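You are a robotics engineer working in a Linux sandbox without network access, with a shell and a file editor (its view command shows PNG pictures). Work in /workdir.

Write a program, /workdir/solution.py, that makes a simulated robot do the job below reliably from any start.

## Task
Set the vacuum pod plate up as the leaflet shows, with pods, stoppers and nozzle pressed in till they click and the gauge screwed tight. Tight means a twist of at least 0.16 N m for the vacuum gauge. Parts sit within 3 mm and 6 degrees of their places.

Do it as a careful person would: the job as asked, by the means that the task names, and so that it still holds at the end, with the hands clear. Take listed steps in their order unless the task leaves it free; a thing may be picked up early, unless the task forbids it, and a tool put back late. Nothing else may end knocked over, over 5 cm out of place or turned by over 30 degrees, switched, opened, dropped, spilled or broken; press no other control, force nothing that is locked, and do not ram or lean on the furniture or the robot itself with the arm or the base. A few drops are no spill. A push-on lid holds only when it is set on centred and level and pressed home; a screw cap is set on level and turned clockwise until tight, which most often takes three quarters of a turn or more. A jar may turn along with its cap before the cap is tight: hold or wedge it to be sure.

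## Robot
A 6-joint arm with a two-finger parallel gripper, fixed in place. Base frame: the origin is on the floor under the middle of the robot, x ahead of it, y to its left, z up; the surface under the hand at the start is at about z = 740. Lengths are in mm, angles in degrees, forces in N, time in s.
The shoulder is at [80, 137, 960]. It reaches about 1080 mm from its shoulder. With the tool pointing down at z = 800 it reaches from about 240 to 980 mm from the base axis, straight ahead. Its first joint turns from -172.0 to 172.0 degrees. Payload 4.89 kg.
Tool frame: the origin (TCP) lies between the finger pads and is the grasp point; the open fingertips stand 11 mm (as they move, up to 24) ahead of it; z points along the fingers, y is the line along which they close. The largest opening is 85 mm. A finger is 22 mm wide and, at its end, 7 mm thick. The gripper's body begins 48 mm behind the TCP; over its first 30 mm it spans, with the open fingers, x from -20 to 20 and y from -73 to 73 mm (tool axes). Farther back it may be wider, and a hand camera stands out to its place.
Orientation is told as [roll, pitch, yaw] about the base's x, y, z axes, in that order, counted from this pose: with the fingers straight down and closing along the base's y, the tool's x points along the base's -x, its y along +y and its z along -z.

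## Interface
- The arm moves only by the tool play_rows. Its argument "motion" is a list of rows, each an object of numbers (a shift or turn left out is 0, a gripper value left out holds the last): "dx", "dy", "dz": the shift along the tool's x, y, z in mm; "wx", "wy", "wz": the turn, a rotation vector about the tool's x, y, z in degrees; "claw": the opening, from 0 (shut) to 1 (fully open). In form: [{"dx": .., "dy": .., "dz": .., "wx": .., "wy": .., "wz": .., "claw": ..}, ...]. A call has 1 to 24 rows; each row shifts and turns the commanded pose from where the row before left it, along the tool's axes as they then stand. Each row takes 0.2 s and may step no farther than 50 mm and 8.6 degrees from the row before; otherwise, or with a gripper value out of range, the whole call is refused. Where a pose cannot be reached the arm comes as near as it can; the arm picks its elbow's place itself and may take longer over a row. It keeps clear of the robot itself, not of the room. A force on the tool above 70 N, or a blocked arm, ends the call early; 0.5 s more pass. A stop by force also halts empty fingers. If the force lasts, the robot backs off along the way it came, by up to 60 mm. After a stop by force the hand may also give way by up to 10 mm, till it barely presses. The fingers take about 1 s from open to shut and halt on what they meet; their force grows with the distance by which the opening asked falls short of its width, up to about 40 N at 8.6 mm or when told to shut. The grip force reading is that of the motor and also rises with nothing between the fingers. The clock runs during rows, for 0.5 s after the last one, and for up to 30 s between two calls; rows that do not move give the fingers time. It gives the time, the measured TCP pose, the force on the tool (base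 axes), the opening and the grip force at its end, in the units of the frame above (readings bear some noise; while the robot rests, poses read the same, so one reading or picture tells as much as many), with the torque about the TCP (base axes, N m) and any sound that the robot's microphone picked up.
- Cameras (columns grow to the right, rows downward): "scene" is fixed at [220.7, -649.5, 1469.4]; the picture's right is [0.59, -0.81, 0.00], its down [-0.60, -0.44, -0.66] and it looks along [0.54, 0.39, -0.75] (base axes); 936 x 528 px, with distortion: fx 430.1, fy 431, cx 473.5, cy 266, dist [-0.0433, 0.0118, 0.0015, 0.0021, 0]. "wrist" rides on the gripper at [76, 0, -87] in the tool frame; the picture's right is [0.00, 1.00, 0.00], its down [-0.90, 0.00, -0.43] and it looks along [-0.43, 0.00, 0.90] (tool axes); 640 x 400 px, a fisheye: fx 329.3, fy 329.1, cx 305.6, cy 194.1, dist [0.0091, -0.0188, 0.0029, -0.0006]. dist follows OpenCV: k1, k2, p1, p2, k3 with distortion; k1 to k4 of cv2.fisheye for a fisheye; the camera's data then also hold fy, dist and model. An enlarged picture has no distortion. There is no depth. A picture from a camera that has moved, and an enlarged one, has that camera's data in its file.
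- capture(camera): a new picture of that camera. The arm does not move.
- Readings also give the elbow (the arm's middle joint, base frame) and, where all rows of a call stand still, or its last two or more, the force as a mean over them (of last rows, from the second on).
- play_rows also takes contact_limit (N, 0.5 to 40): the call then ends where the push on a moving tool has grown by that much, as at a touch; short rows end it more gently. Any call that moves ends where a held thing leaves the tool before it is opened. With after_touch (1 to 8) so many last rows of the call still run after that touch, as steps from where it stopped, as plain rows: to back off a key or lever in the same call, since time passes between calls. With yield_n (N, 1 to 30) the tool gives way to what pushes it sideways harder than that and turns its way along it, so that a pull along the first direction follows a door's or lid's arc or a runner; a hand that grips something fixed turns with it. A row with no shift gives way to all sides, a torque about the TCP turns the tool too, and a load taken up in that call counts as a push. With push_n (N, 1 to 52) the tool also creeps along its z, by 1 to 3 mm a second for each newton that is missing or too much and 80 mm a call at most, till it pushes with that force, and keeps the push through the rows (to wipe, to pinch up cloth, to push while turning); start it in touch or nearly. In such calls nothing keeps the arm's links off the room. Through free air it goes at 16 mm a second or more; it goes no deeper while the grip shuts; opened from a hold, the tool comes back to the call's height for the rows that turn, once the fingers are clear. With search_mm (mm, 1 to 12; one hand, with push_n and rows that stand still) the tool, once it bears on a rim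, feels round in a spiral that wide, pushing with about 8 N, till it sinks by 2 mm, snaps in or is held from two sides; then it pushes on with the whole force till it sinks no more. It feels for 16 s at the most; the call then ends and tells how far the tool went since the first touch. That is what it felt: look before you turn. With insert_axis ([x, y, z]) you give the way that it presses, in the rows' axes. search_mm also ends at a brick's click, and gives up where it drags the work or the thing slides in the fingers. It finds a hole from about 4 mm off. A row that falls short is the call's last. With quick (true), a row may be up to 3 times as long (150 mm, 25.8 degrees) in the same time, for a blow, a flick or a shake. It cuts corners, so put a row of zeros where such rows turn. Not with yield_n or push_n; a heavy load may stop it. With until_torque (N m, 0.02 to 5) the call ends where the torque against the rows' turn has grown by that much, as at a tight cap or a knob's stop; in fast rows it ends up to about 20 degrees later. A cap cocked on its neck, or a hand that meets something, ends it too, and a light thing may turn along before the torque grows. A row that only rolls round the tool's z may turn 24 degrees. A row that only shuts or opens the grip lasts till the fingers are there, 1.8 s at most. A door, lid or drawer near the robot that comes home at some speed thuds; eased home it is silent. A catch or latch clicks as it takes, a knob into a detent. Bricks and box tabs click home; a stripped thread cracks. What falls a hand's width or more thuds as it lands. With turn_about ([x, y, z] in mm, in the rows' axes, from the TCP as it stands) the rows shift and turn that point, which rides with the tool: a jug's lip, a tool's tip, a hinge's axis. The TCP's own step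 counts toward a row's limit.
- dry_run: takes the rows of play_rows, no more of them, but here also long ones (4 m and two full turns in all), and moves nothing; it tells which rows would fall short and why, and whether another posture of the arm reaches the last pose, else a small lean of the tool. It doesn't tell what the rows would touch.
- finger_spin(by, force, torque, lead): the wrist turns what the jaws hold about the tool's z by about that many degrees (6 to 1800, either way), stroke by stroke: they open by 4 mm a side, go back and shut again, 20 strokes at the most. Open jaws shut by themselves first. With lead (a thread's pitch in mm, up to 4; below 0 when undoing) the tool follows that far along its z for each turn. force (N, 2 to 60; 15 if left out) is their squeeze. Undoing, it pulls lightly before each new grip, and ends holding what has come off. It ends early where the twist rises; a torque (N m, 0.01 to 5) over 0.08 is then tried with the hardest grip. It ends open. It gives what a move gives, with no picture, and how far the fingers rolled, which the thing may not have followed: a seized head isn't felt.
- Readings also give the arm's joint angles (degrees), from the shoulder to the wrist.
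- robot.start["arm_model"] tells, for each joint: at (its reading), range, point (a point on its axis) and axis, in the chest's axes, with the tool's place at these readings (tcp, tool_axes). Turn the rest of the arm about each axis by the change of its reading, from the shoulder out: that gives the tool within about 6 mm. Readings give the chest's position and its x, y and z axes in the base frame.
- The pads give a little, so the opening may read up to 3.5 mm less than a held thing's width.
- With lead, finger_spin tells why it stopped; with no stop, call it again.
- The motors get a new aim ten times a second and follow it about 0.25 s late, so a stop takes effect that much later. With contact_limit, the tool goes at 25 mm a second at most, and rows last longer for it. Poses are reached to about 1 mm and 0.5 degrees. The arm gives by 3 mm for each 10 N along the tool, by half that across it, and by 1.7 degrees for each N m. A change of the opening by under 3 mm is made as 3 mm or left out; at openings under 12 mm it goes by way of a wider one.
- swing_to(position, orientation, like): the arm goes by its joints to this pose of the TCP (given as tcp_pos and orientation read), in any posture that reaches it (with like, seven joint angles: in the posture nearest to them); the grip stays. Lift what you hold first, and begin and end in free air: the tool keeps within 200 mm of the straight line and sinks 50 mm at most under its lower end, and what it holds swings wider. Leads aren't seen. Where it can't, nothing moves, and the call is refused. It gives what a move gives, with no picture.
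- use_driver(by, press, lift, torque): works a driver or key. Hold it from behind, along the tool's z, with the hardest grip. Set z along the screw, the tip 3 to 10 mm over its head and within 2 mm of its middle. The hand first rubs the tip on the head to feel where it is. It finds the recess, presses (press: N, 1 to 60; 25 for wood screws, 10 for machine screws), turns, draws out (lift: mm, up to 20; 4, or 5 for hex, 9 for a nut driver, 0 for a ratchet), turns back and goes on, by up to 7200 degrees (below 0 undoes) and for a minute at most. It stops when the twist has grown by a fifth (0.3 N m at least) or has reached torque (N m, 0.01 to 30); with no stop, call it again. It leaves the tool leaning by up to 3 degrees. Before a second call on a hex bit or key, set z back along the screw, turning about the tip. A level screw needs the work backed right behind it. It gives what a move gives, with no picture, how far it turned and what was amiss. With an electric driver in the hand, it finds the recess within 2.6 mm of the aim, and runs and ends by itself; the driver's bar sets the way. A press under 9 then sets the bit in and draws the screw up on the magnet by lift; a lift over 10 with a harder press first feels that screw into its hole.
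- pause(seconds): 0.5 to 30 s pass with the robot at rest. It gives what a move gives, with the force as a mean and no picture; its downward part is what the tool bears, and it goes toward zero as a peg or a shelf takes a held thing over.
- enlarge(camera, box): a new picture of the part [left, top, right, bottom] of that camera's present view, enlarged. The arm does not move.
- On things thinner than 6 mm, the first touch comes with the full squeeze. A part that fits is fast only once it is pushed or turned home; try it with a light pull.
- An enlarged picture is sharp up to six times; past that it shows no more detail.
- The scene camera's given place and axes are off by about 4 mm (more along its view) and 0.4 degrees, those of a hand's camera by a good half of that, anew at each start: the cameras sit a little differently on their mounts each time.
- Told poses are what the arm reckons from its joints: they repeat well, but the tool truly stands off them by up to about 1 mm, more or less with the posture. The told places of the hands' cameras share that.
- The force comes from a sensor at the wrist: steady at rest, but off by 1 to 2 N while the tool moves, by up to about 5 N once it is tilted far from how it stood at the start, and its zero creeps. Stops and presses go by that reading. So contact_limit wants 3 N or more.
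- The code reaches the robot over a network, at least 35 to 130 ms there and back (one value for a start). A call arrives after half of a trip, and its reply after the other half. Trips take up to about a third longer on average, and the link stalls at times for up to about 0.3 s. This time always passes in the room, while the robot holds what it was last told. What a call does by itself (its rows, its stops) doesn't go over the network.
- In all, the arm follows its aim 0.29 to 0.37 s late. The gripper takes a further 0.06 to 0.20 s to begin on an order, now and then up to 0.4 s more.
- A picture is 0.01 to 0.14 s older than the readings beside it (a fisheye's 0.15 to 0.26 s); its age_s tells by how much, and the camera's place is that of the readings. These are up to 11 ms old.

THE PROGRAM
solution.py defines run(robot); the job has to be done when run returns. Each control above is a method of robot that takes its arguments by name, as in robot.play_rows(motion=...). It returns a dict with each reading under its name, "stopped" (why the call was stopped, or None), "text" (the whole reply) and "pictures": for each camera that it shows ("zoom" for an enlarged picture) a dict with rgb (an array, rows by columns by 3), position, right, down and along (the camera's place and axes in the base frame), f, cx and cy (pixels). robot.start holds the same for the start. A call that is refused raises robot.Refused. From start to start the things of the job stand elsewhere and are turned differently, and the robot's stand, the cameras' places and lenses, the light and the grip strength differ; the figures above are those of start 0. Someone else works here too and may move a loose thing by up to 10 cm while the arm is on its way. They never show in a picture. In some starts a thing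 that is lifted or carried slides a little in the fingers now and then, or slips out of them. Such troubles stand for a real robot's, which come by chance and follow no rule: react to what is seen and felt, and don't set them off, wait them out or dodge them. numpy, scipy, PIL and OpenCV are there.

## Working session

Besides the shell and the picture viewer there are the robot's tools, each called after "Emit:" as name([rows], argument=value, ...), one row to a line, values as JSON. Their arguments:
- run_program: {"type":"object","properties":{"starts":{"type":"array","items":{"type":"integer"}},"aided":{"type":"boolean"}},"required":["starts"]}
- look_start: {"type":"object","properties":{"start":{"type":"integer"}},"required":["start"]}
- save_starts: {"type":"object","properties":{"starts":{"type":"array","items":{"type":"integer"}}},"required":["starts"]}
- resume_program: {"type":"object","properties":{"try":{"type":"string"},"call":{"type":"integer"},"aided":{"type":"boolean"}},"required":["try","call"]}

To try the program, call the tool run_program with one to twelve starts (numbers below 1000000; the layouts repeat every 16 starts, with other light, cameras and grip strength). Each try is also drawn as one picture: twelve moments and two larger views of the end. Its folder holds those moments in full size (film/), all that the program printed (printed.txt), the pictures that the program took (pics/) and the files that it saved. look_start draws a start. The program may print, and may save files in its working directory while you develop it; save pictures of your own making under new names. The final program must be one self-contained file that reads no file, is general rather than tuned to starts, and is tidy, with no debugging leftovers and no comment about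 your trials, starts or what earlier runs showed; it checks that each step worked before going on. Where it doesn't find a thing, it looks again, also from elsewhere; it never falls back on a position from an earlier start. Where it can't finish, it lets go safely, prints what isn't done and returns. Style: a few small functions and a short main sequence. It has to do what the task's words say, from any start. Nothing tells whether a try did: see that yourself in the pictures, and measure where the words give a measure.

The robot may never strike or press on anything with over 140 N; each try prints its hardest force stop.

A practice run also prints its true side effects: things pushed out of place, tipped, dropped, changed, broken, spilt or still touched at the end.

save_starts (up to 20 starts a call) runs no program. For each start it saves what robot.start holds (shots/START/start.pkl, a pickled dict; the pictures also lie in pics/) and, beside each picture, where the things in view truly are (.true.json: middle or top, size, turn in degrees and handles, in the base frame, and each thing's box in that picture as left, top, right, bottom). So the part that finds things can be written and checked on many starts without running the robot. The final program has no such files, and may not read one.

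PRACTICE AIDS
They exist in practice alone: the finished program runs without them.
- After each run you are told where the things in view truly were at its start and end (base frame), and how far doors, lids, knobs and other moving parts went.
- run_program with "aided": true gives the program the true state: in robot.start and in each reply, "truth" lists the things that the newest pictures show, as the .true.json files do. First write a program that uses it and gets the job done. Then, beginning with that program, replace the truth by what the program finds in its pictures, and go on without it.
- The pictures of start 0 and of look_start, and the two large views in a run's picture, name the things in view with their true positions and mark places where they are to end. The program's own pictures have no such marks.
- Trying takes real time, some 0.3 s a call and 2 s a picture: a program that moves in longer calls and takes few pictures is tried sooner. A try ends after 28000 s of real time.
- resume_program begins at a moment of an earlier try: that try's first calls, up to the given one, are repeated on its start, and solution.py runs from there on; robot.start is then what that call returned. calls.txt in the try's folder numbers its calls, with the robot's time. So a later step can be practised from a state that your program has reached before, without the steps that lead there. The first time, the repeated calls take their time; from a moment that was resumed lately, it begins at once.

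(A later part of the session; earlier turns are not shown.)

```bash
cd /workdir/dev; wc -l p*.py dbg.py; cat b.sh; cat p1_model.py
```

```text
  310 p1_model.py
  146 p2_vision.py
  222 p2b_parts.py
   86 p3_arm.py
  160 p4_plan.py
  148 p5_grasp.py
  111 p6_bench.py
  314 p7_skills.py
   64 dbg.py
 1561 total
#!/bin/bash
cd /workdir/dev; ./mk.sh p1_model.py p2_vision.py p2b_parts.py p3_arm.py p4_plan.py p5_grasp.py p6_bench.py p7_skills.py dbg.py "$@"; cd /tmp; python3 -c "exec(open('/workdir/solution.py').read())"; wc -l /workdir/solution.py
"""Sets up the vacuum pod plate in the leaflet's order, guided by the hand camera.

Once the plate is found, all places are in its frame: the origin is in the middle of its top,
x runs along it towards the gauge stud, y towards the leaflet, z up. Units: mm, degrees, N.
"""
import itertools
from contextlib import suppress
from dataclasses import dataclass
from functools import cached_property, lru_cache

import cv2
import numpy as np
from numpy.linalg import inv, norm
from scipy.optimize import least_squares
from scipy.spatial.transform import Rotation

# ---------------------------------------------------------------- the parts and the bench

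BLUE, RED, GOLD, DARK, WHITE, PLAIN, MIRROR = range(1, 8)


@dataclass(frozen=True)
class Kind:
    """A turned part. Its z axis runs from the end that goes in first to its top."""
    name: str
    count: int
    colour: int
    shape: tuple       # slices: (z from, z to, radius from, radius to, material)
    tilts: tuple       # the tilts at which it comes to rest
    grips: tuple       # (z, width) where the pads can take it
    bore: float = 0.0

    @property
    def length(self):
        return self.shape[-1][1]

    @property
    def radius(self):
        return max(self.rims)[0]

    @property
    def materials(self):
        return {piece[4] for piece in self.shape} - {PLAIN, MIRROR}

    @cached_property
    def rims(self):
        ends = {(r, z) for z0, z1, r0, r1, _ in self.shape for r, z in ((r0, z0), (r1, z1))}
        return sorted(ends | {(self.bore, z) for _, z in ends if self.bore})


STEM = 14


def stem(tip, side):
    return (0, 1.5, 6.25, 7.7, tip), (1.5, 5, 7.7, 7.7, side), (5, 7.5, 7.7, 7.7, PLAIN), (7.5, STEM, 7.7, 7.7, side)


GAUGE = Kind("gauge", 1, DARK,
             ((0, 11, 12.9, 12.9, GOLD), (11, 14, 20, 23.4, DARK), (14, 31.2, 23.4, 23.4, DARK),
              (31.2, 31.9, 23.4, 22.6, DARK), (31.9, 32, 21.05, 21.05, WHITE)),
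             (0, 53, 91, 180), ((22, 47),))
STOPPER = Kind("stopper", 2, RED,
               stem(RED, RED) + ((STEM, 17, 12.4, 12.4, RED), (17, 19, 12.4, 10, RED),
                                 (19, 29.1, 9.95, 9.95, RED), (29.1, 30, 9.95, 9.1, RED)),
               (0, 70, 103, 180), ((25, 20), (15.7, 25)))
POD = Kind("pod", 4, BLUE,
           stem(PLAIN, MIRROR) + ((STEM, 38, 22, 22, BLUE), (38, 42, 22, 26, BLUE), (42, 49.3, 26, 26, BLUE),
                                  (49.3, 50, 26, 25.3, BLUE), (50, 55.5, 16.3, 16.3, MIRROR), (55.5, 57, 16.3, 14.8, PLAIN)),
           (0, 82, 180), ((45.7, 52), (24, 44)))
RING = Kind("ring", 4, DARK, ((0, 10, 26, 26, DARK),), (0, 20, 45), ((7, 12),), bore=16.6)
PIN = Kind("pin", 3, GOLD,
           ((0, 1, 4, 5, PLAIN), (1, STEM, 5, 5, MIRROR), (STEM, 72, 8, 8, GOLD), (72, 73, 8, 7, GOLD)),
           (0, 90, 180), ((58, 16), (42, 16)))
NOZZLE = Kind("nozzle", 1, GOLD,
              stem(GOLD, GOLD) + ((STEM, 28, 11.9, 11.9, GOLD), (28, 29.5, 11.9, 10.4, GOLD), (29.5, 30.5, 6.2, 6.2, GOLD))
              + tuple((z, z + 5.875, 7.65, 6.15, GOLD) for z in (30.5, 36.375, 42.25, 48.125))
              + ((54, 54.01, 4.3, 4.3, PLAIN),),
              (0, 91, 180), ((22, 24),))
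KINDS = (GAUGE, STOPPER, POD, RING, PIN, NOZZLE)

STUD = (128, -62)
STOPPER_PORTS = ((65, 25), (65, -60))
POD_PORTS = ((-95, 25), (-15, 25), (-95, -60), (-15, -60))
PIN_HOLES = ((-95, 90), (-15, 90), (-143, -18))
NOZZLE_PORT = (128, 60)
HOLES = np.array([(*xy, 0) for xy in STOPPER_PORTS + POD_PORTS + (NOZZLE_PORT,) + PIN_HOLES], float)
HOLE_RADII = (8.0,) * 7 + (5.2,) * 3

TABLE_TOP, BOARD_TOP = -37, -28
ROUGH_TABLE_HEIGHT = 740
SUPPORTS = np.array([[(-620, -430, -200), (1500, 400, TABLE_TOP)],    # table
                     [(-400, -155, -40), (400, 145, BOARD_TOP)],      # board
                     [(-390, -80, -40), (-220, 140, -10)],            # pod rack
                     [(215, 79, -40), (390, 129, -10)],               # small rack
                     [(-160, -110, -40), (160, 110, 0)]], float)      # plate
ROOM = np.array([[(116, -74, 0), (140, -50, 15)],                     # stud
                 [(-900, -2000, -800), (-605, 600, 1500)],            # side wall
                 [(-900, 372, -800), (1500, 600, 1500)],              # back wall
                 [(-540, 75, 600), (700, 400, 900)],                  # shelf
                 [(-540, 200, 440), (700, 400, 600)],                 # its brackets
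                 [(605, -430, -40), (1500, 150, 90)],                 # things on the next bench
                 [(605, 90, -40), (1500, 400, 290)]], float)          # leaflets on it
LEAFLET_FOOT, LEAFLET_LEAN = (0, 159, TABLE_TOP), 28.6
LEAFLET = np.array([(-212, 0, 0), (212, 150, 308)], float)

# ---------------------------------------------------------------- geometry

X, Y, Z = np.eye(3)


def frame(shift=(0, 0, 0), turn=(0, 0, 0)):
    """4 x 4 poses from shifts and rotation vectors."""
    shift, turn = np.broadcast_arrays(np.asarray(shift, float), np.asarray(turn, float))
    pose = np.tile(np.eye(4), shift.shape[:-1] + (1, 1))
    turns = Rotation.from_rotvec(turn.reshape(-1, 3).copy(), degrees=True)
    pose[..., :3, :3] = turns.as_matrix().reshape(shift.shape + (3,))
    pose[..., :3, 3] = shift
    return pose


def turned(axis, angles):
    return frame(turn=np.multiply.outer(angles, axis))


def from_axes(x, y, z, origin):
    pose = frame(origin)
    pose[..., :3, :3] = np.stack([x, y, z], -1)
    return pose


def turn_of(pose):
    return Rotation.from_matrix(pose[:3, :3]).as_rotvec(degrees=True)


def carry(pose, points):
    return np.atleast_2d(points) @ np.swapaxes(pose[..., :3, :3], -1, -2) + pose[..., None, :3, 3]


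def unit(vectors):
    return vectors / np.maximum(norm(vectors, axis=-1, keepdims=True), 1e-9)


def angle(a, b):
    return np.degrees(np.arccos(np.clip(np.sum(unit(a) * unit(b), -1), -1, 1)))


@lru_cache(None)
def circle(radius, z=0.0, count=48):
    around = np.linspace(0, 2 * np.pi, count, endpoint=False)
    return np.c_[radius * np.cos(around), radius * np.sin(around), np.full(count, z)]


def grid(*axes):
    return np.array(list(itertools.product(*axes)), float)


DOWN = turned(Y, 180)
LEAFLET_POSE = frame(LEAFLET_FOOT, -LEAFLET_LEAN * X)


@dataclass(eq=False)
class Part:
    kind: Kind
    pose: np.ndarray
    match: float = 1.0
    views: tuple = ()      # the pictures that the pose rests on

    @property
    def axis(self):
        return unit(self.pose[:3, 2])

    @property
    def middle(self):
        return self.pose[:3, 3] + self.axis * self.kind.length / 2

    @property
    def tilt(self):
        return angle(self.axis, Z)

    @property
    def skin(self):
        return carry(self.pose, skin(self.kind))

    def distance(self, points):
        """How far the points lie outside the part."""
        offset = points - self.pose[:3, 3]
        along = offset @ self.axis
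        out = np.sqrt(np.maximum(np.sum(offset ** 2, -1) - along ** 2, 0))
        inside = np.maximum(self.kind.bore - out, 0)
        gaps = [np.hypot(np.maximum(out - np.interp(along, (z0, z1), (r0, r1)), inside),
                         np.maximum(np.maximum(z0 - along, along - z1), 0))
                for z0, z1, r0, r1, _ in self.kind.shape]
        return np.min(gaps, 0)


def posed(middle, axis, kind):
    """The pose of a part with that middle and axis; its y axis is level."""
    level = unit(np.cross(Z, axis)) if abs(axis[2]) < 0.99999 else Y
    level = unit(level - axis * (level @ axis))
    return from_axes(np.cross(level, axis), level, axis, middle - axis * kind.length / 2)


@lru_cache(None)
def skin(kind):
    """Points on the part's rims."""
    return np.vstack([circle(r, z, 16) for r, z in kind.rims])


def support_height(point):
    over = np.all((SUPPORTS[:, 0, :2] <= point[:2]) & (point[:2] <= SUPPORTS[:, 1, :2]), 1)
    return SUPPORTS[over, 1, 2].max(initial=TABLE_TOP)


# ---------------------------------------------------------------- the robot's shape

def fingertip(gap):
    """How far the fingertips stand ahead of the TCP at this opening."""
    return np.sqrt(57.15 ** 2 - (gap / 2 - 4.9) ** 2) - 32.0


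def mirrored(spheres):
    return np.vstack([spheres, spheres * (1, -1, 1, 1)])


def pad_spheres(gap):
    rim = np.vstack([grid((-11, 11), np.arange(-37, -2, 4.25)), grid(np.linspace(-8.5, 8.5, 5), (0,)),
                     grid((-3.7, 3.7), (-7, -15, -23, -31))])
    return mirrored(np.array([(x, gap / 2 + y, fingertip(gap) + z, 0) for x, z in rim for y in (0, 7)]))


def linkage_spheres(gap):
    """One finger's back, outer link and inner link."""
    y, z = gap / 2, fingertip(gap)
    back = grid((-4, 4), (y + 9,), z - np.arange(10, 40, 7), (5,))
    outer = np.linspace((y + 21, z - 47), (55 + gap / 12, -66 - gap / 5), 5)
    inner = np.linspace((y + 9, z - 45), (13, -75), 5)
    return np.vstack([back, [(x, *yz, 11) for yz in outer for x in (-7, 7)],
                      [(x, *yz, 9) for yz in inner for x in (-12, 12)]])


PALM = np.vstack([grid((-17, 17), (-16, 0, 16), (-52,), (5,)), grid((0,), (-16, 0, 16), (-70, -86), (24,))])
BODY = np.vstack([PALM,
                  np.c_[circle(28, -108, 10), np.full(10, 14)],              # the housing's rim
                  grid((0,), (0,), np.arange(-130, -280, -24), (46,)),       # housing and last joint
                  [(82, 0, -96, 26), (58, 0, -110, 14)],                     # camera and its strut
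                  grid((-43,), (-8, 8), (-90, -108), (19,))])                # box opposite it


@lru_cache(None)
def hand_spheres(gap):
    return np.vstack([pad_spheres(gap), mirrored(linkage_spheres(gap)), BODY])


def hand_pieces(gap):
    """The convex pieces of the hand that its camera sees."""
    pads, links = pad_spheres(gap), linkage_spheres(gap)
    finger = [np.vstack([pads[pads[:, 1] > 0], links[:10]]), links[10:20], links[20:]]
    return finger + [piece * (1, -1, 1, 1) for piece in finger] + [PALM]


def wrist_of(shoulder, position, z):
    """The wrist's middle and the arm's directions (ahead, sideways, last link) for a tool axis."""
    wrist = position - 242 * z
    span = wrist - shoulder
    heading = (np.arctan2(span[..., 1], span[..., 0])
               - np.arcsin(np.minimum(134 / norm(span[..., :2], axis=-1), 1)))
    ahead = np.stack([np.cos(heading), np.sin(heading), 0 * heading], -1)
    side = np.cross(Z, ahead)
    return wrist, ahead, side, unit(np.cross(z, side))


def posture(shoulder, tools):
    """For each tool pose: is it in easy reach, the last joint's angle, and the links as spheres."""
    x, z = tools[:, :3, 0], tools[:, :3, 2]
    wrist, ahead, side, link = wrist_of(shoulder, tools[:, :3, 3], z)
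    knuckle = wrist - 100 * link
    out, up = np.sum((knuckle - shoulder) * ahead, 1), knuckle[:, 2] - shoulder[2]
    bend = np.arccos(np.clip((out ** 2 + up ** 2 - 425 ** 2 - 392 ** 2) / (2 * 425 * 392), -1, 1))
    lean = np.arctan2(out, up) - np.arctan2(392 * np.sin(bend), 425 + 392 * np.cos(bend))
    elbow = shoulder + 425 * (np.sin(lean)[:, None] * ahead + np.cos(lean)[:, None] * Z)
    roll = np.degrees(np.arctan2(np.sum(np.cross(x, link) * z, 1), -np.sum(x * link, 1)))
    easy = ((bend > np.radians(14)) & (bend < np.radians(150)) & (out > 110) & (abs(roll) < 168)
            & (abs(np.sum(z * side, 1)) < 0.9) & (z[:, 2] < -0.4))
    centres = np.concatenate([np.linspace(elbow, knuckle - 127 * side, 9), [elbow + 137 * side],
                              np.linspace(knuckle - 150 * side, knuckle, 5),
                              np.linspace(knuckle - 25 * link, wrist, 4)]).swapaxes(0, 1)
    return easy, roll, centres, np.r_[np.linspace(75, 55, 9), 75, np.full(9, 52)]


def rolled(shoulder, positions, z, rolls):
    """Tool poses from their positions, z axes and the last joint's angles."""
    link = wrist_of(shoulder, positions, z)[3]
    return from_axes(-link, np.cross(link, z), z, positions) @ turned(Z, rolls)


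def block_distance(points, block):
    return norm(np.maximum(np.maximum(block[0] - points, points - block[1]), 0), axis=-1)


def clearance(centres, radii, parts, blocks=np.vstack([SUPPORTS, ROOM]), horizon=30.0):
    """For each set of spheres, how near it comes to the bench, the room and the parts."""
    low, high = (centres - radii[:, None]).min((0, 1)) - horizon, (centres + radii[:, None]).max((0, 1)) + horizon
    gap = block_distance(carry(inv(LEAFLET_POSE), centres), LEAFLET)
    for block in blocks:
        if np.all(block[0] < high) and np.all(block[1] > low):
            gap = np.minimum(gap, block_distance(centres, block))
    for part in parts:
        near = norm(centres - part.middle, axis=-1) - radii < horizon + 45
        gap[near] = np.minimum(gap[near], part.distance(centres[near]) - 1.0)
    return np.minimum((gap - radii).min(1), horizon)
```

```bash
cd /workdir/dev; cat p2_vision.py p2b_parts.py
```

```text
# ---------------------------------------------------------------- pictures

def ramp(values, low, high):
    return np.clip((values - low) / (high - low), 0, 1)


def sample(image, pixels):
    pixels = pixels.astype(np.float32)
    return cv2.remap(image, pixels[..., 0], pixels[..., 1], cv2.INTER_LINEAR)


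def fill(image, pixels, value):
    cv2.fillConvexPoly(image, cv2.convexHull(np.int32(np.clip(pixels, -3e4, 3e4) * 16 + 0.5)), value, cv2.LINE_8, 4)


def camera_pose(picture):
    pose = from_axes(picture["right"], picture["down"], picture["along"], picture["position"])
    return frame(pose[:3, 3], turn_of(pose))


class View:
    """An enlarged picture, the pose of the camera that took it, and the hand's pieces before it."""

    def __init__(self, picture, pose, grey=128.0, hand=()):
        self.rgb = (picture["rgb"] / grey).astype(np.float32)
        self.f, self.centre = picture["f"], np.array([picture["cx"], picture["cy"]])
        self.pose, self.hand = pose, hand

    @property
    def eye(self):
        return self.pose[:3, 3]

    @cached_property
    def free(self):
        """1 where the hand does not hide the scene."""
        free = np.ones(self.rgb.shape[:2], np.float32)
        for spheres in self.hand:
            outlines = spheres[:, None, :3] + (spheres[:, None, 3:] + 1.0) * circle(1, count=8) @ self.pose[:3, :3].T
            fill(free, self.pixels(outlines.reshape(-1, 3)), 0)
        return free

    @cached_property
    def colours(self):
        """For each material, how much every pixel looks like it (0 to 1)."""
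        r, g, b = cv2.split(cv2.GaussianBlur(self.rgb, (0, 0), 0.8) + 0.03)
        shade = (g + b) / 2
        span = int(np.clip(self.f * 45 / (self.eye[2] - TABLE_TOP), 9, 301))
        light = np.minimum(cv2.blur(cv2.dilate(shade, np.ones((span, span))), (span, span)), 1.25)
        neutral = ramp(abs(r - b) / (r + b), 0.36, 0.16)
        maps = np.zeros((MIRROR + 1, *shade.shape), np.float32)
        maps[BLUE] = ramp((b - r) / (b + r), 0.08, 0.32)
        maps[RED] = ramp((r - g) / (r + g), 0.25, 0.48)
        maps[GOLD] = ramp((g - b) / (g + b), 0.3, 0.54)
        maps[DARK] = ramp(shade / light, 0.65, 0.35) * neutral
        maps[WHITE] = ramp(shade / light, 0.6, 0.85) * neutral
        return maps

    def shows(self, part):
        """The share of the part that is in the picture and not behind the hand."""
        return sample(self.free, self.pixels(part.skin[None])).mean()

    def covers(self, part, point):
        hull = cv2.convexHull(np.float32(self.pixels(part.skin)))
        return cv2.pointPolygonTest(hull, tuple(self.pixels(point)), False) > 0

    def scale(self, point):
        """Pixels for each millimetre at the point."""
        return self.f / max((point - self.eye) @ self.pose[:3, 2], 1.0)

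    def pixels(self, points):
        local = (points - self.pose[:3, 3]) @ self.pose[:3, :3]
        return local[..., :2] / np.maximum(local[..., 2:], 1.0) * self.f + self.centre

    def onto(self, pixels, plane):
        """Where the pixels' rays meet the xy plane of the pose `plane`, in that pose's axes."""
        camera = inv(plane) @ self.pose
        rays = (pixels - self.centre) / self.f @ camera[:3, :2].T + camera[:3, 2]
        reach = -camera[2, 3] / rays[..., 2:]
        return camera[:3, 3] + rays * np.where(reach > 0, reach, 1e5)


def slopes(profiles):
    return np.gradient(cv2.GaussianBlur(profiles, (7, 1), 1.2), axis=1)


def peaks(values, steps):
    """Where each row peaks, near peaks first, and how high."""
    best = np.argmax((values * (1 - 0.5 * (steps / steps[-1]) ** 2))[:, 1:-1], 1) + 1
    before, peak, after = (values[np.arange(len(best)), best + k] for k in (-1, 0, 1))
    fine = np.clip(0.5 * (after - before) / np.maximum(2 * peak - before - after, 1e-6), -0.5, 0.5)
    return steps[best] + fine * (steps[1] - steps[0]), peak


# ---------------------------------------------------------------- finding the plate

def dark_spots(view, middle=(0, 0), reach=190):
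    """Small dark spots on the level of the plate's top, as complex numbers x + iy."""
    xs, ys = np.meshgrid(middle[0] + np.arange(-reach, reach, 2.0), middle[1] + np.arange(-reach, reach, 2.0))
    level = sample(view.rgb.mean(2), view.pixels(np.dstack([xs, ys, 0 * xs])))
    level = np.log(cv2.GaussianBlur(level, (0, 0), 1.2) + 0.08)
    around = np.min([np.roll(level, (round(y), round(x)), (0, 1)) for x, y, _ in circle(7.5, count=12)], 0)
    depth = around - level
    spots = np.flatnonzero((depth == cv2.dilate(depth, np.ones((9, 9)))) & (depth > 0.12))
    return (xs + 1j * ys).ravel()[spots[np.argsort(-depth.ravel()[spots])[:70]]]


def spot_plate(view):
    """The plate's pose from the pattern of its holes, or None."""
    middle = view.onto(np.array(view.rgb.shape[1::-1]) / 2, frame())
    spots, holes = dark_spots(view, middle, 600), HOLES[:, 0] + 1j * HOLES[:, 1]
    best, best_pairs = 0, None
    for a, b in itertools.combinations(holes[:7], 2):
        spans = spots[None, :] - spots[:, None]
        for i, j in np.argwhere(abs(abs(spans) - abs(b - a)) < 5):
            misses = abs((spots[i] + (holes - a) * spans[i, j] / (b - a))[:, None] - spots)
            hit = misses.min(1) < 5
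            if hit.sum() > best:
                best, best_pairs = hit.sum(), (holes[hit], spots[misses.argmin(1)[hit]])
    if best < 8:
        return None
    model, seen = best_pairs
    turn = np.angle(np.sum((seen - seen.mean()) * np.conj(model - model.mean())))
    origin = seen.mean() - model.mean() * np.exp(1j * turn)
    return frame((origin.real, origin.imag, 0), np.degrees(turn) * Z)


def hole_pixels(view, slack):
    """The holes whose whole rims show within `slack` of their places, and the pixels of their middles."""
    grey, outward, spots, found = view.rgb.mean(2), circle(1), dark_spots(view), []
    for hole, radius in zip(HOLES, HOLE_RADII):
        near = spots[abs(spots - complex(*hole[:2])) < slack]
        if not len(near):
            continue
        middle = np.array([near[0].real, near[0].imag, 0])
        for reach in (3.5, 2.0, 1.2):
            steps = np.linspace(-reach, reach, 25)
            profiles = sample(grey, view.pixels(middle + outward[:, None] * (radius + steps[:, None])))
            offsets = peaks(slopes(np.log(profiles + 0.8)), steps)[0]
            rim = least_squares(lambda v: outward[:, :2] @ v[:2] + v[2] - offsets, np.zeros(3),
                                loss="cauchy", f_scale=reach / 6)
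            middle[:2] += rim.x[:2]
        if np.mean(abs(rim.fun) < 0.3) > 0.85 and abs(rim.x[2]) < 0.5:
            found.append((*hole, *view.pixels(middle)))
    return np.hsplit(np.reshape(found, (-1, 5)), [3])


# ---------------------------------------------------------------- finding parts in pictures

FAIR_MATCH = 0.6


def paint(part, eye, pixels, shape):
    """The part's materials as seen from `eye`; `pixels` projects points into the picture."""
    def hull(image, value, *rims):
        fill(image, pixels(carry(part.pose, np.vstack([circle(*rim) for rim in rims]))), value)
        return image

    labels, level = np.zeros(shape, np.uint8), carry(inv(part.pose), eye)[0, 2]
    for z0, z1, r0, r1, material in sorted(part.kind.shape, key=lambda s: min(level - s[0], s[1] - level)):
        hull(labels, material, (r0, z0), (r1, z1))
    if part.kind.bore:
        near, far = (hull(np.zeros_like(labels), 1, (part.kind.bore, z)) for z in (0, part.kind.length))
        labels[near & far > 0] = 0
    return labels


class Patch:
    """The colours round a point of a view, at a pixel for each millimetre."""
    SIZE = 200

    def __init__(self, view, point, kind):
        self.view, self.zoom = view, 1 / view.scale(point)
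        self.shift = self.SIZE / 2 - view.pixels(point) * self.zoom
        self.free = self.cut(view.free)
        self.colours = {material: self.cut(view.colours[material]) * self.free for material in kind.materials}

    def cut(self, image):
        return cv2.warpAffine(image, np.c_[np.eye(2) * self.zoom, self.shift], (self.SIZE, self.SIZE))

    def likeness(self, part, slack):
        """How well the part explains the colours, and the shift across the view at which it does so best."""
        def total(image, region):
            window = image[top - slack:bottom + slack, left - slack:right + slack]
            return cv2.matchTemplate(window, region, cv2.TM_CCORR) if window.min() < 0.99 else region.sum()

        def mean(image, region):
            region = np.float32(region)
            return total(image, region) / np.maximum(total(self.free, region), 0.6 * region.sum() + 1e-3)

        def pixels(points):
            return self.view.pixels(points) * self.zoom + self.shift

        corners = pixels(part.skin)
        (left, top), (right, bottom) = np.int32(np.clip((corners.min(0) - 4, corners.max(0) + 5), slack, self.SIZE - slack))
        if min(right - left, bottom - top) < 8:
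            return 0.0, np.zeros(3)
        labels = paint(part, self.view.eye, lambda points: pixels(points) - (left, top), (bottom - top, right - left))
        own, areas = labels == part.kind.colour, {material: np.sum(labels == material) for material in self.colours}
        scores = np.ones((2 * slack + 1,) * 2) - mean(
            self.colours[part.kind.colour], cv2.dilate(np.uint8(own), np.ones((7, 7))) > (own | (labels == MIRROR)))
        for material in filter(areas.get, areas):
            scores *= np.maximum(mean(self.colours[material], labels == material), 0.001) ** (areas[material] / sum(areas.values()))
        row, column = np.unravel_index(scores.argmax(), scores.shape)
        return scores.max(), self.view.pose[:3, :2] @ (column - slack, row - slack)


def outline(part, view):
    """Points on the part's visible colour edges, the edges' normals, and the materials either side."""
    kind, eye = part.kind, carry(inv(part.pose), view.eye)[0]
    points = [circle(r, z, int(4 * r)) for r, z in kind.rims]
    tangents = [np.cross(Z, rim) for rim in points]
    for (z0, z1, r0, r1, _), side in itertools.product(kind.shape, (-1, 1)):
        around = np.arctan2(eye[1], eye[0]) + side * np.arccos(np.clip(
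            (r0 + (r1 - r0) * (eye[2] - z0) / (z1 - z0)) / norm(eye[:2]), -1, 1))
        ends = np.array([(r * np.cos(around), r * np.sin(around), z) for r, z in ((r0, z0), (r1, z1))])
        points.append(np.linspace(*ends, int((z1 - z0) / 1.5) + 2)[1:-1])
        tangents.append(np.tile(ends[1] - ends[0], (len(points[-1]), 1)))
    points, tangents = np.vstack(points), np.vstack(tangents)
    pixels = view.pixels(carry(part.pose, points))
    normals = unit(view.pixels(carry(part.pose, points + 0.1 * unit(tangents))) - pixels) @ [[0, 1], [-1, 0]]
    zoom = 6 / view.scale(part.middle)
    shift = 300 - view.pixels(part.middle) * zoom
    labels = paint(part, view.eye, lambda p: view.pixels(p) * zoom + shift, (600, 600))
    sides = np.array([labels[tuple(np.clip(np.int32(pixels * zoom + shift + k * normals + 0.5), 0, 599).T[::-1])] for k in (-1.6, 1.6)])
    shown = (sides[0] != sides[1]) & (sides.max(0) != MIRROR) & (sample(view.free, pixels[None])[0] > 0.99)
    return points[shown], normals[shown], sides[:, shown]


def find_edges(part, view, reach):
    """Outline points, normals, where the picture has each edge, and how distinct it is there."""
    points, normals, sides = outline(part, view)
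    if len(points) < 10:
        return points, normals, normals, np.zeros(len(points))
    pixels, scale = view.pixels(carry(part.pose, points)), view.scale(part.middle)
    steps = np.linspace(-1, 1, 25) * max(reach * scale, 3)
    across = pixels[:, None] + normals[:, None] * steps[:, None]
    tints = np.log(sum(sample(view.rgb, across + k * normals[:, None, ::-1] * (1, -1)) for k in (-1.5, 0, 1.5)) + 0.6)
    change = slopes(tints)
    evidence = norm(change, axis=2) / (steps[1] - steps[0]) * max(0.3 * scale, 1)
    if reach > 1.6:
        expected = sum(np.subtract(*np.float32(sides == m))[:, None] * sample(view.colours[m], across) for m in set(sides.ravel()))
        evidence *= 0.3 + ramp(-slopes(expected), 0, 0.1)
    offsets, strength = peaks(evidence, steps)
    hidden = sample(view.free, across).min(1) < 0.5
    return points, normals, pixels + normals * offsets[:, None], ramp(strength, 0.02, 0.08) * ~hidden


def fit(part, views, reaches=(5, 3, 2, 1.5, 1), spread=(8, 15)):
    """The part, moved so that its outline lies on the edges in the views.

    `spread` is how far (mm, degrees) it may be expected to be from where it is given.
    """
    start, change = part, np.zeros(6)
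    about = frame(start.middle)
    moved = lambda v: about @ frame(v[..., :3], v[..., 3:]) @ inv(about) @ start.pose
    prior = np.diag(1 / np.repeat(spread, 3))
    for reach in reaches:
        edges = [(view, *find_edges(part, view, reach)) for view in views]
        for _ in range(3):
            poses = moved(change + np.vstack([np.zeros(6), 0.01 * np.eye(6)]))
            misses = np.hstack([np.sum((view.pixels(carry(poses, points)) - seen) * normals, 2) / view.scale(part.middle)
                                for view, points, normals, seen, _ in edges])
            trust = np.hstack([edge[4] for edge in edges]) / (1 + (misses[0] / (0.25 * reach)) ** 2)
            rates = (misses[1:] - misses[0]).T / 0.01
            change -= np.linalg.lstsq(np.vstack([rates * trust[:, None] ** 0.5, prior]),
                                      np.r_[misses[0] * trust ** 0.5, prior @ change], rcond=None)[0]
        part = Part(part.kind, moved(change))
    if part.kind is RING and part.tilt > 90:
        part = Part(RING, part.pose @ frame(RING.length * Z, 180 * Y))
    return Part(part.kind, part.pose, min(agreement(part, view) for view in views), tuple(views))


def agreement(part, view):
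    """The share of the part's outline that lies on edges in the view, lowered where colours are amiss."""
    points, normals, seen, distinct = find_edges(part, view, 1.5)
    if len(points) < 10:
        return 0.0
    misses = norm(view.pixels(carry(part.pose, points)) - seen, axis=1)
    on_edge = np.mean(distinct * ramp(misses / max(0.5 * view.scale(part.middle), 1), 2, 1))
    return float(np.sqrt(on_edge * max(Patch(view, part.middle, part.kind).likeness(part, 1)[0], 0)))


@lru_cache(None)
def attitudes(kind):
    """Axes that the part may have at rest, each with the height of its middle over what it rests on."""
    axes = np.vstack([turned(Z, np.arange(0, 360, 360 / max(round(20 * np.sin(np.radians(tilt))), 1)))[:, :3, :3]
                      @ turned(Y, tilt)[:3, 2] for tilt in kind.tilts])
    return [(axis, -carry(posed(np.zeros(3), axis, kind), skin(kind))[:, 2].min()) for axis in axes]


def resting(view, pixel, kind, axis, height):
    """The part with that axis whose middle shows at the pixel, on the bench or with its stem in a hole."""
    for level in sorted(SUPPORTS[:, 1, 2], reverse=True):
        sunk = level > BOARD_TOP and axis[2] > 0.99 and kind not in (RING, GAUGE)
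        plane = frame((level + height - STEM * sunk) * Z)
        middle = carry(plane, view.onto(pixel, plane))[0]
        if support_height(middle) >= level:
            break
    return Part(kind, posed(middle, axis, kind))


def readings(view, pixel, kinds):
    """The few parts that best explain what the view shows at that pixel."""
    guesses = []
    for kind in kinds:
        patch = Patch(view, resting(view, pixel, kind, X, kind.radius).middle, kind)
        for attitude in attitudes(kind):
            part = resting(view, pixel, kind, *attitude)
            score, shift = patch.likeness(part, 18)
            if score > 0.4:
                guesses.append(resting(view, view.pixels(part.middle + shift), kind, *attitude))
                guesses[-1].match = score
    tried = []
    for guess in sorted(guesses, key=credit, reverse=True):
        if len(tried) < 4 and all(guess.kind != t.kind or angle(guess.axis, t.axis) > 30 for t in tried):
            tried.append(guess)
    return [fit(guess, [view]) for guess in tried]


def credit(part):
    """A standing pin seen aslant looks like a lying one, and is the safer one to believe in."""
    return part.match + 0.15 * (part.kind is PIN and part.tilt < 10)


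def is_credible(view, part):
    """Rules out the stud, parts that are half hidden, and dark edges that look like a ring from its side."""
    if part.kind.colour == GOLD and norm(part.middle[:2] - STUD) < 15:
        return False
    return view.shows(part) > 0.8 and (part.kind is not RING or abs(unit(view.eye - part.middle) @ part.axis) > 0.5)


def blobs(view, colour, scale):
    """Where the view has that colour, with holes filled; white discs of a dial's size count as dark."""
    mask = np.uint8(view.colours[colour] * view.free > 0.4)
    if colour == DARK:
        _, labels, stats, _ = cv2.connectedComponentsWithStats(np.uint8(view.colours[WHITE] > 0.9), connectivity=4)
        mask |= abs(np.log(stats[labels, cv2.CC_STAT_AREA] / (1200 * scale ** 2))) < 0.8
    for border in cv2.findContours(mask, cv2.RETR_LIST, cv2.CHAIN_APPROX_SIMPLE)[0]:
        if cv2.contourArea(border) < 2500 * scale ** 2:
            cv2.fillPoly(mask, [border], 1)
    return mask


def detect(view):
    """All parts that the view shows on the bench."""
    height, width = view.free.shape
    pixels = np.dstack(np.meshgrid(np.arange(width), np.arange(height)))
    ground, print_ = view.onto(pixels, frame(-15 * Z)), view.onto(pixels, LEAFLET_POSE @ turned(X, 90))
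    searched = (view.free * (abs(ground[..., 0]) < 590) * (abs(ground[..., 1] + 35) < 370)
                * ((abs(print_[..., 0]) > LEAFLET[1, 0]) | (print_[..., 1] < 35) | (print_[..., 1] > LEAFLET[1, 2])))
    scale, found = view.scale(ground[height // 2, width // 2]), []
    for colour, size, least in ((BLUE, 12, 0.35), (RED, 7, 0.35), (GOLD, 8, 0.3), (DARK, 14, 0.55)):
        span = (int(2.4 * size * scale) | 1,) * 2
        left = cv2.blur(cv2.blur(np.float32(blobs(view, colour, scale) * searched), span), span)
        for _ in range(14):
            if left.max() < least:
                break
            pixel = np.array(cv2.minMaxLoc(left)[3], float)
            cv2.circle(left, np.int32(pixel), int(19 * scale), 0, cv2.FILLED)
            part = max(readings(view, pixel, [kind for kind in KINDS if colour in kind.materials]), key=credit, default=None)
            if part and part.match > FAIR_MATCH:
                fill(left, view.pixels(part.skin), 0)
                if is_credible(view, part):
                    found.append(part)
    return [part for part in found if not any(
        other.kind.colour == part.kind.colour and other.match > part.match and view.covers(other, part.middle) for other in found)]
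```

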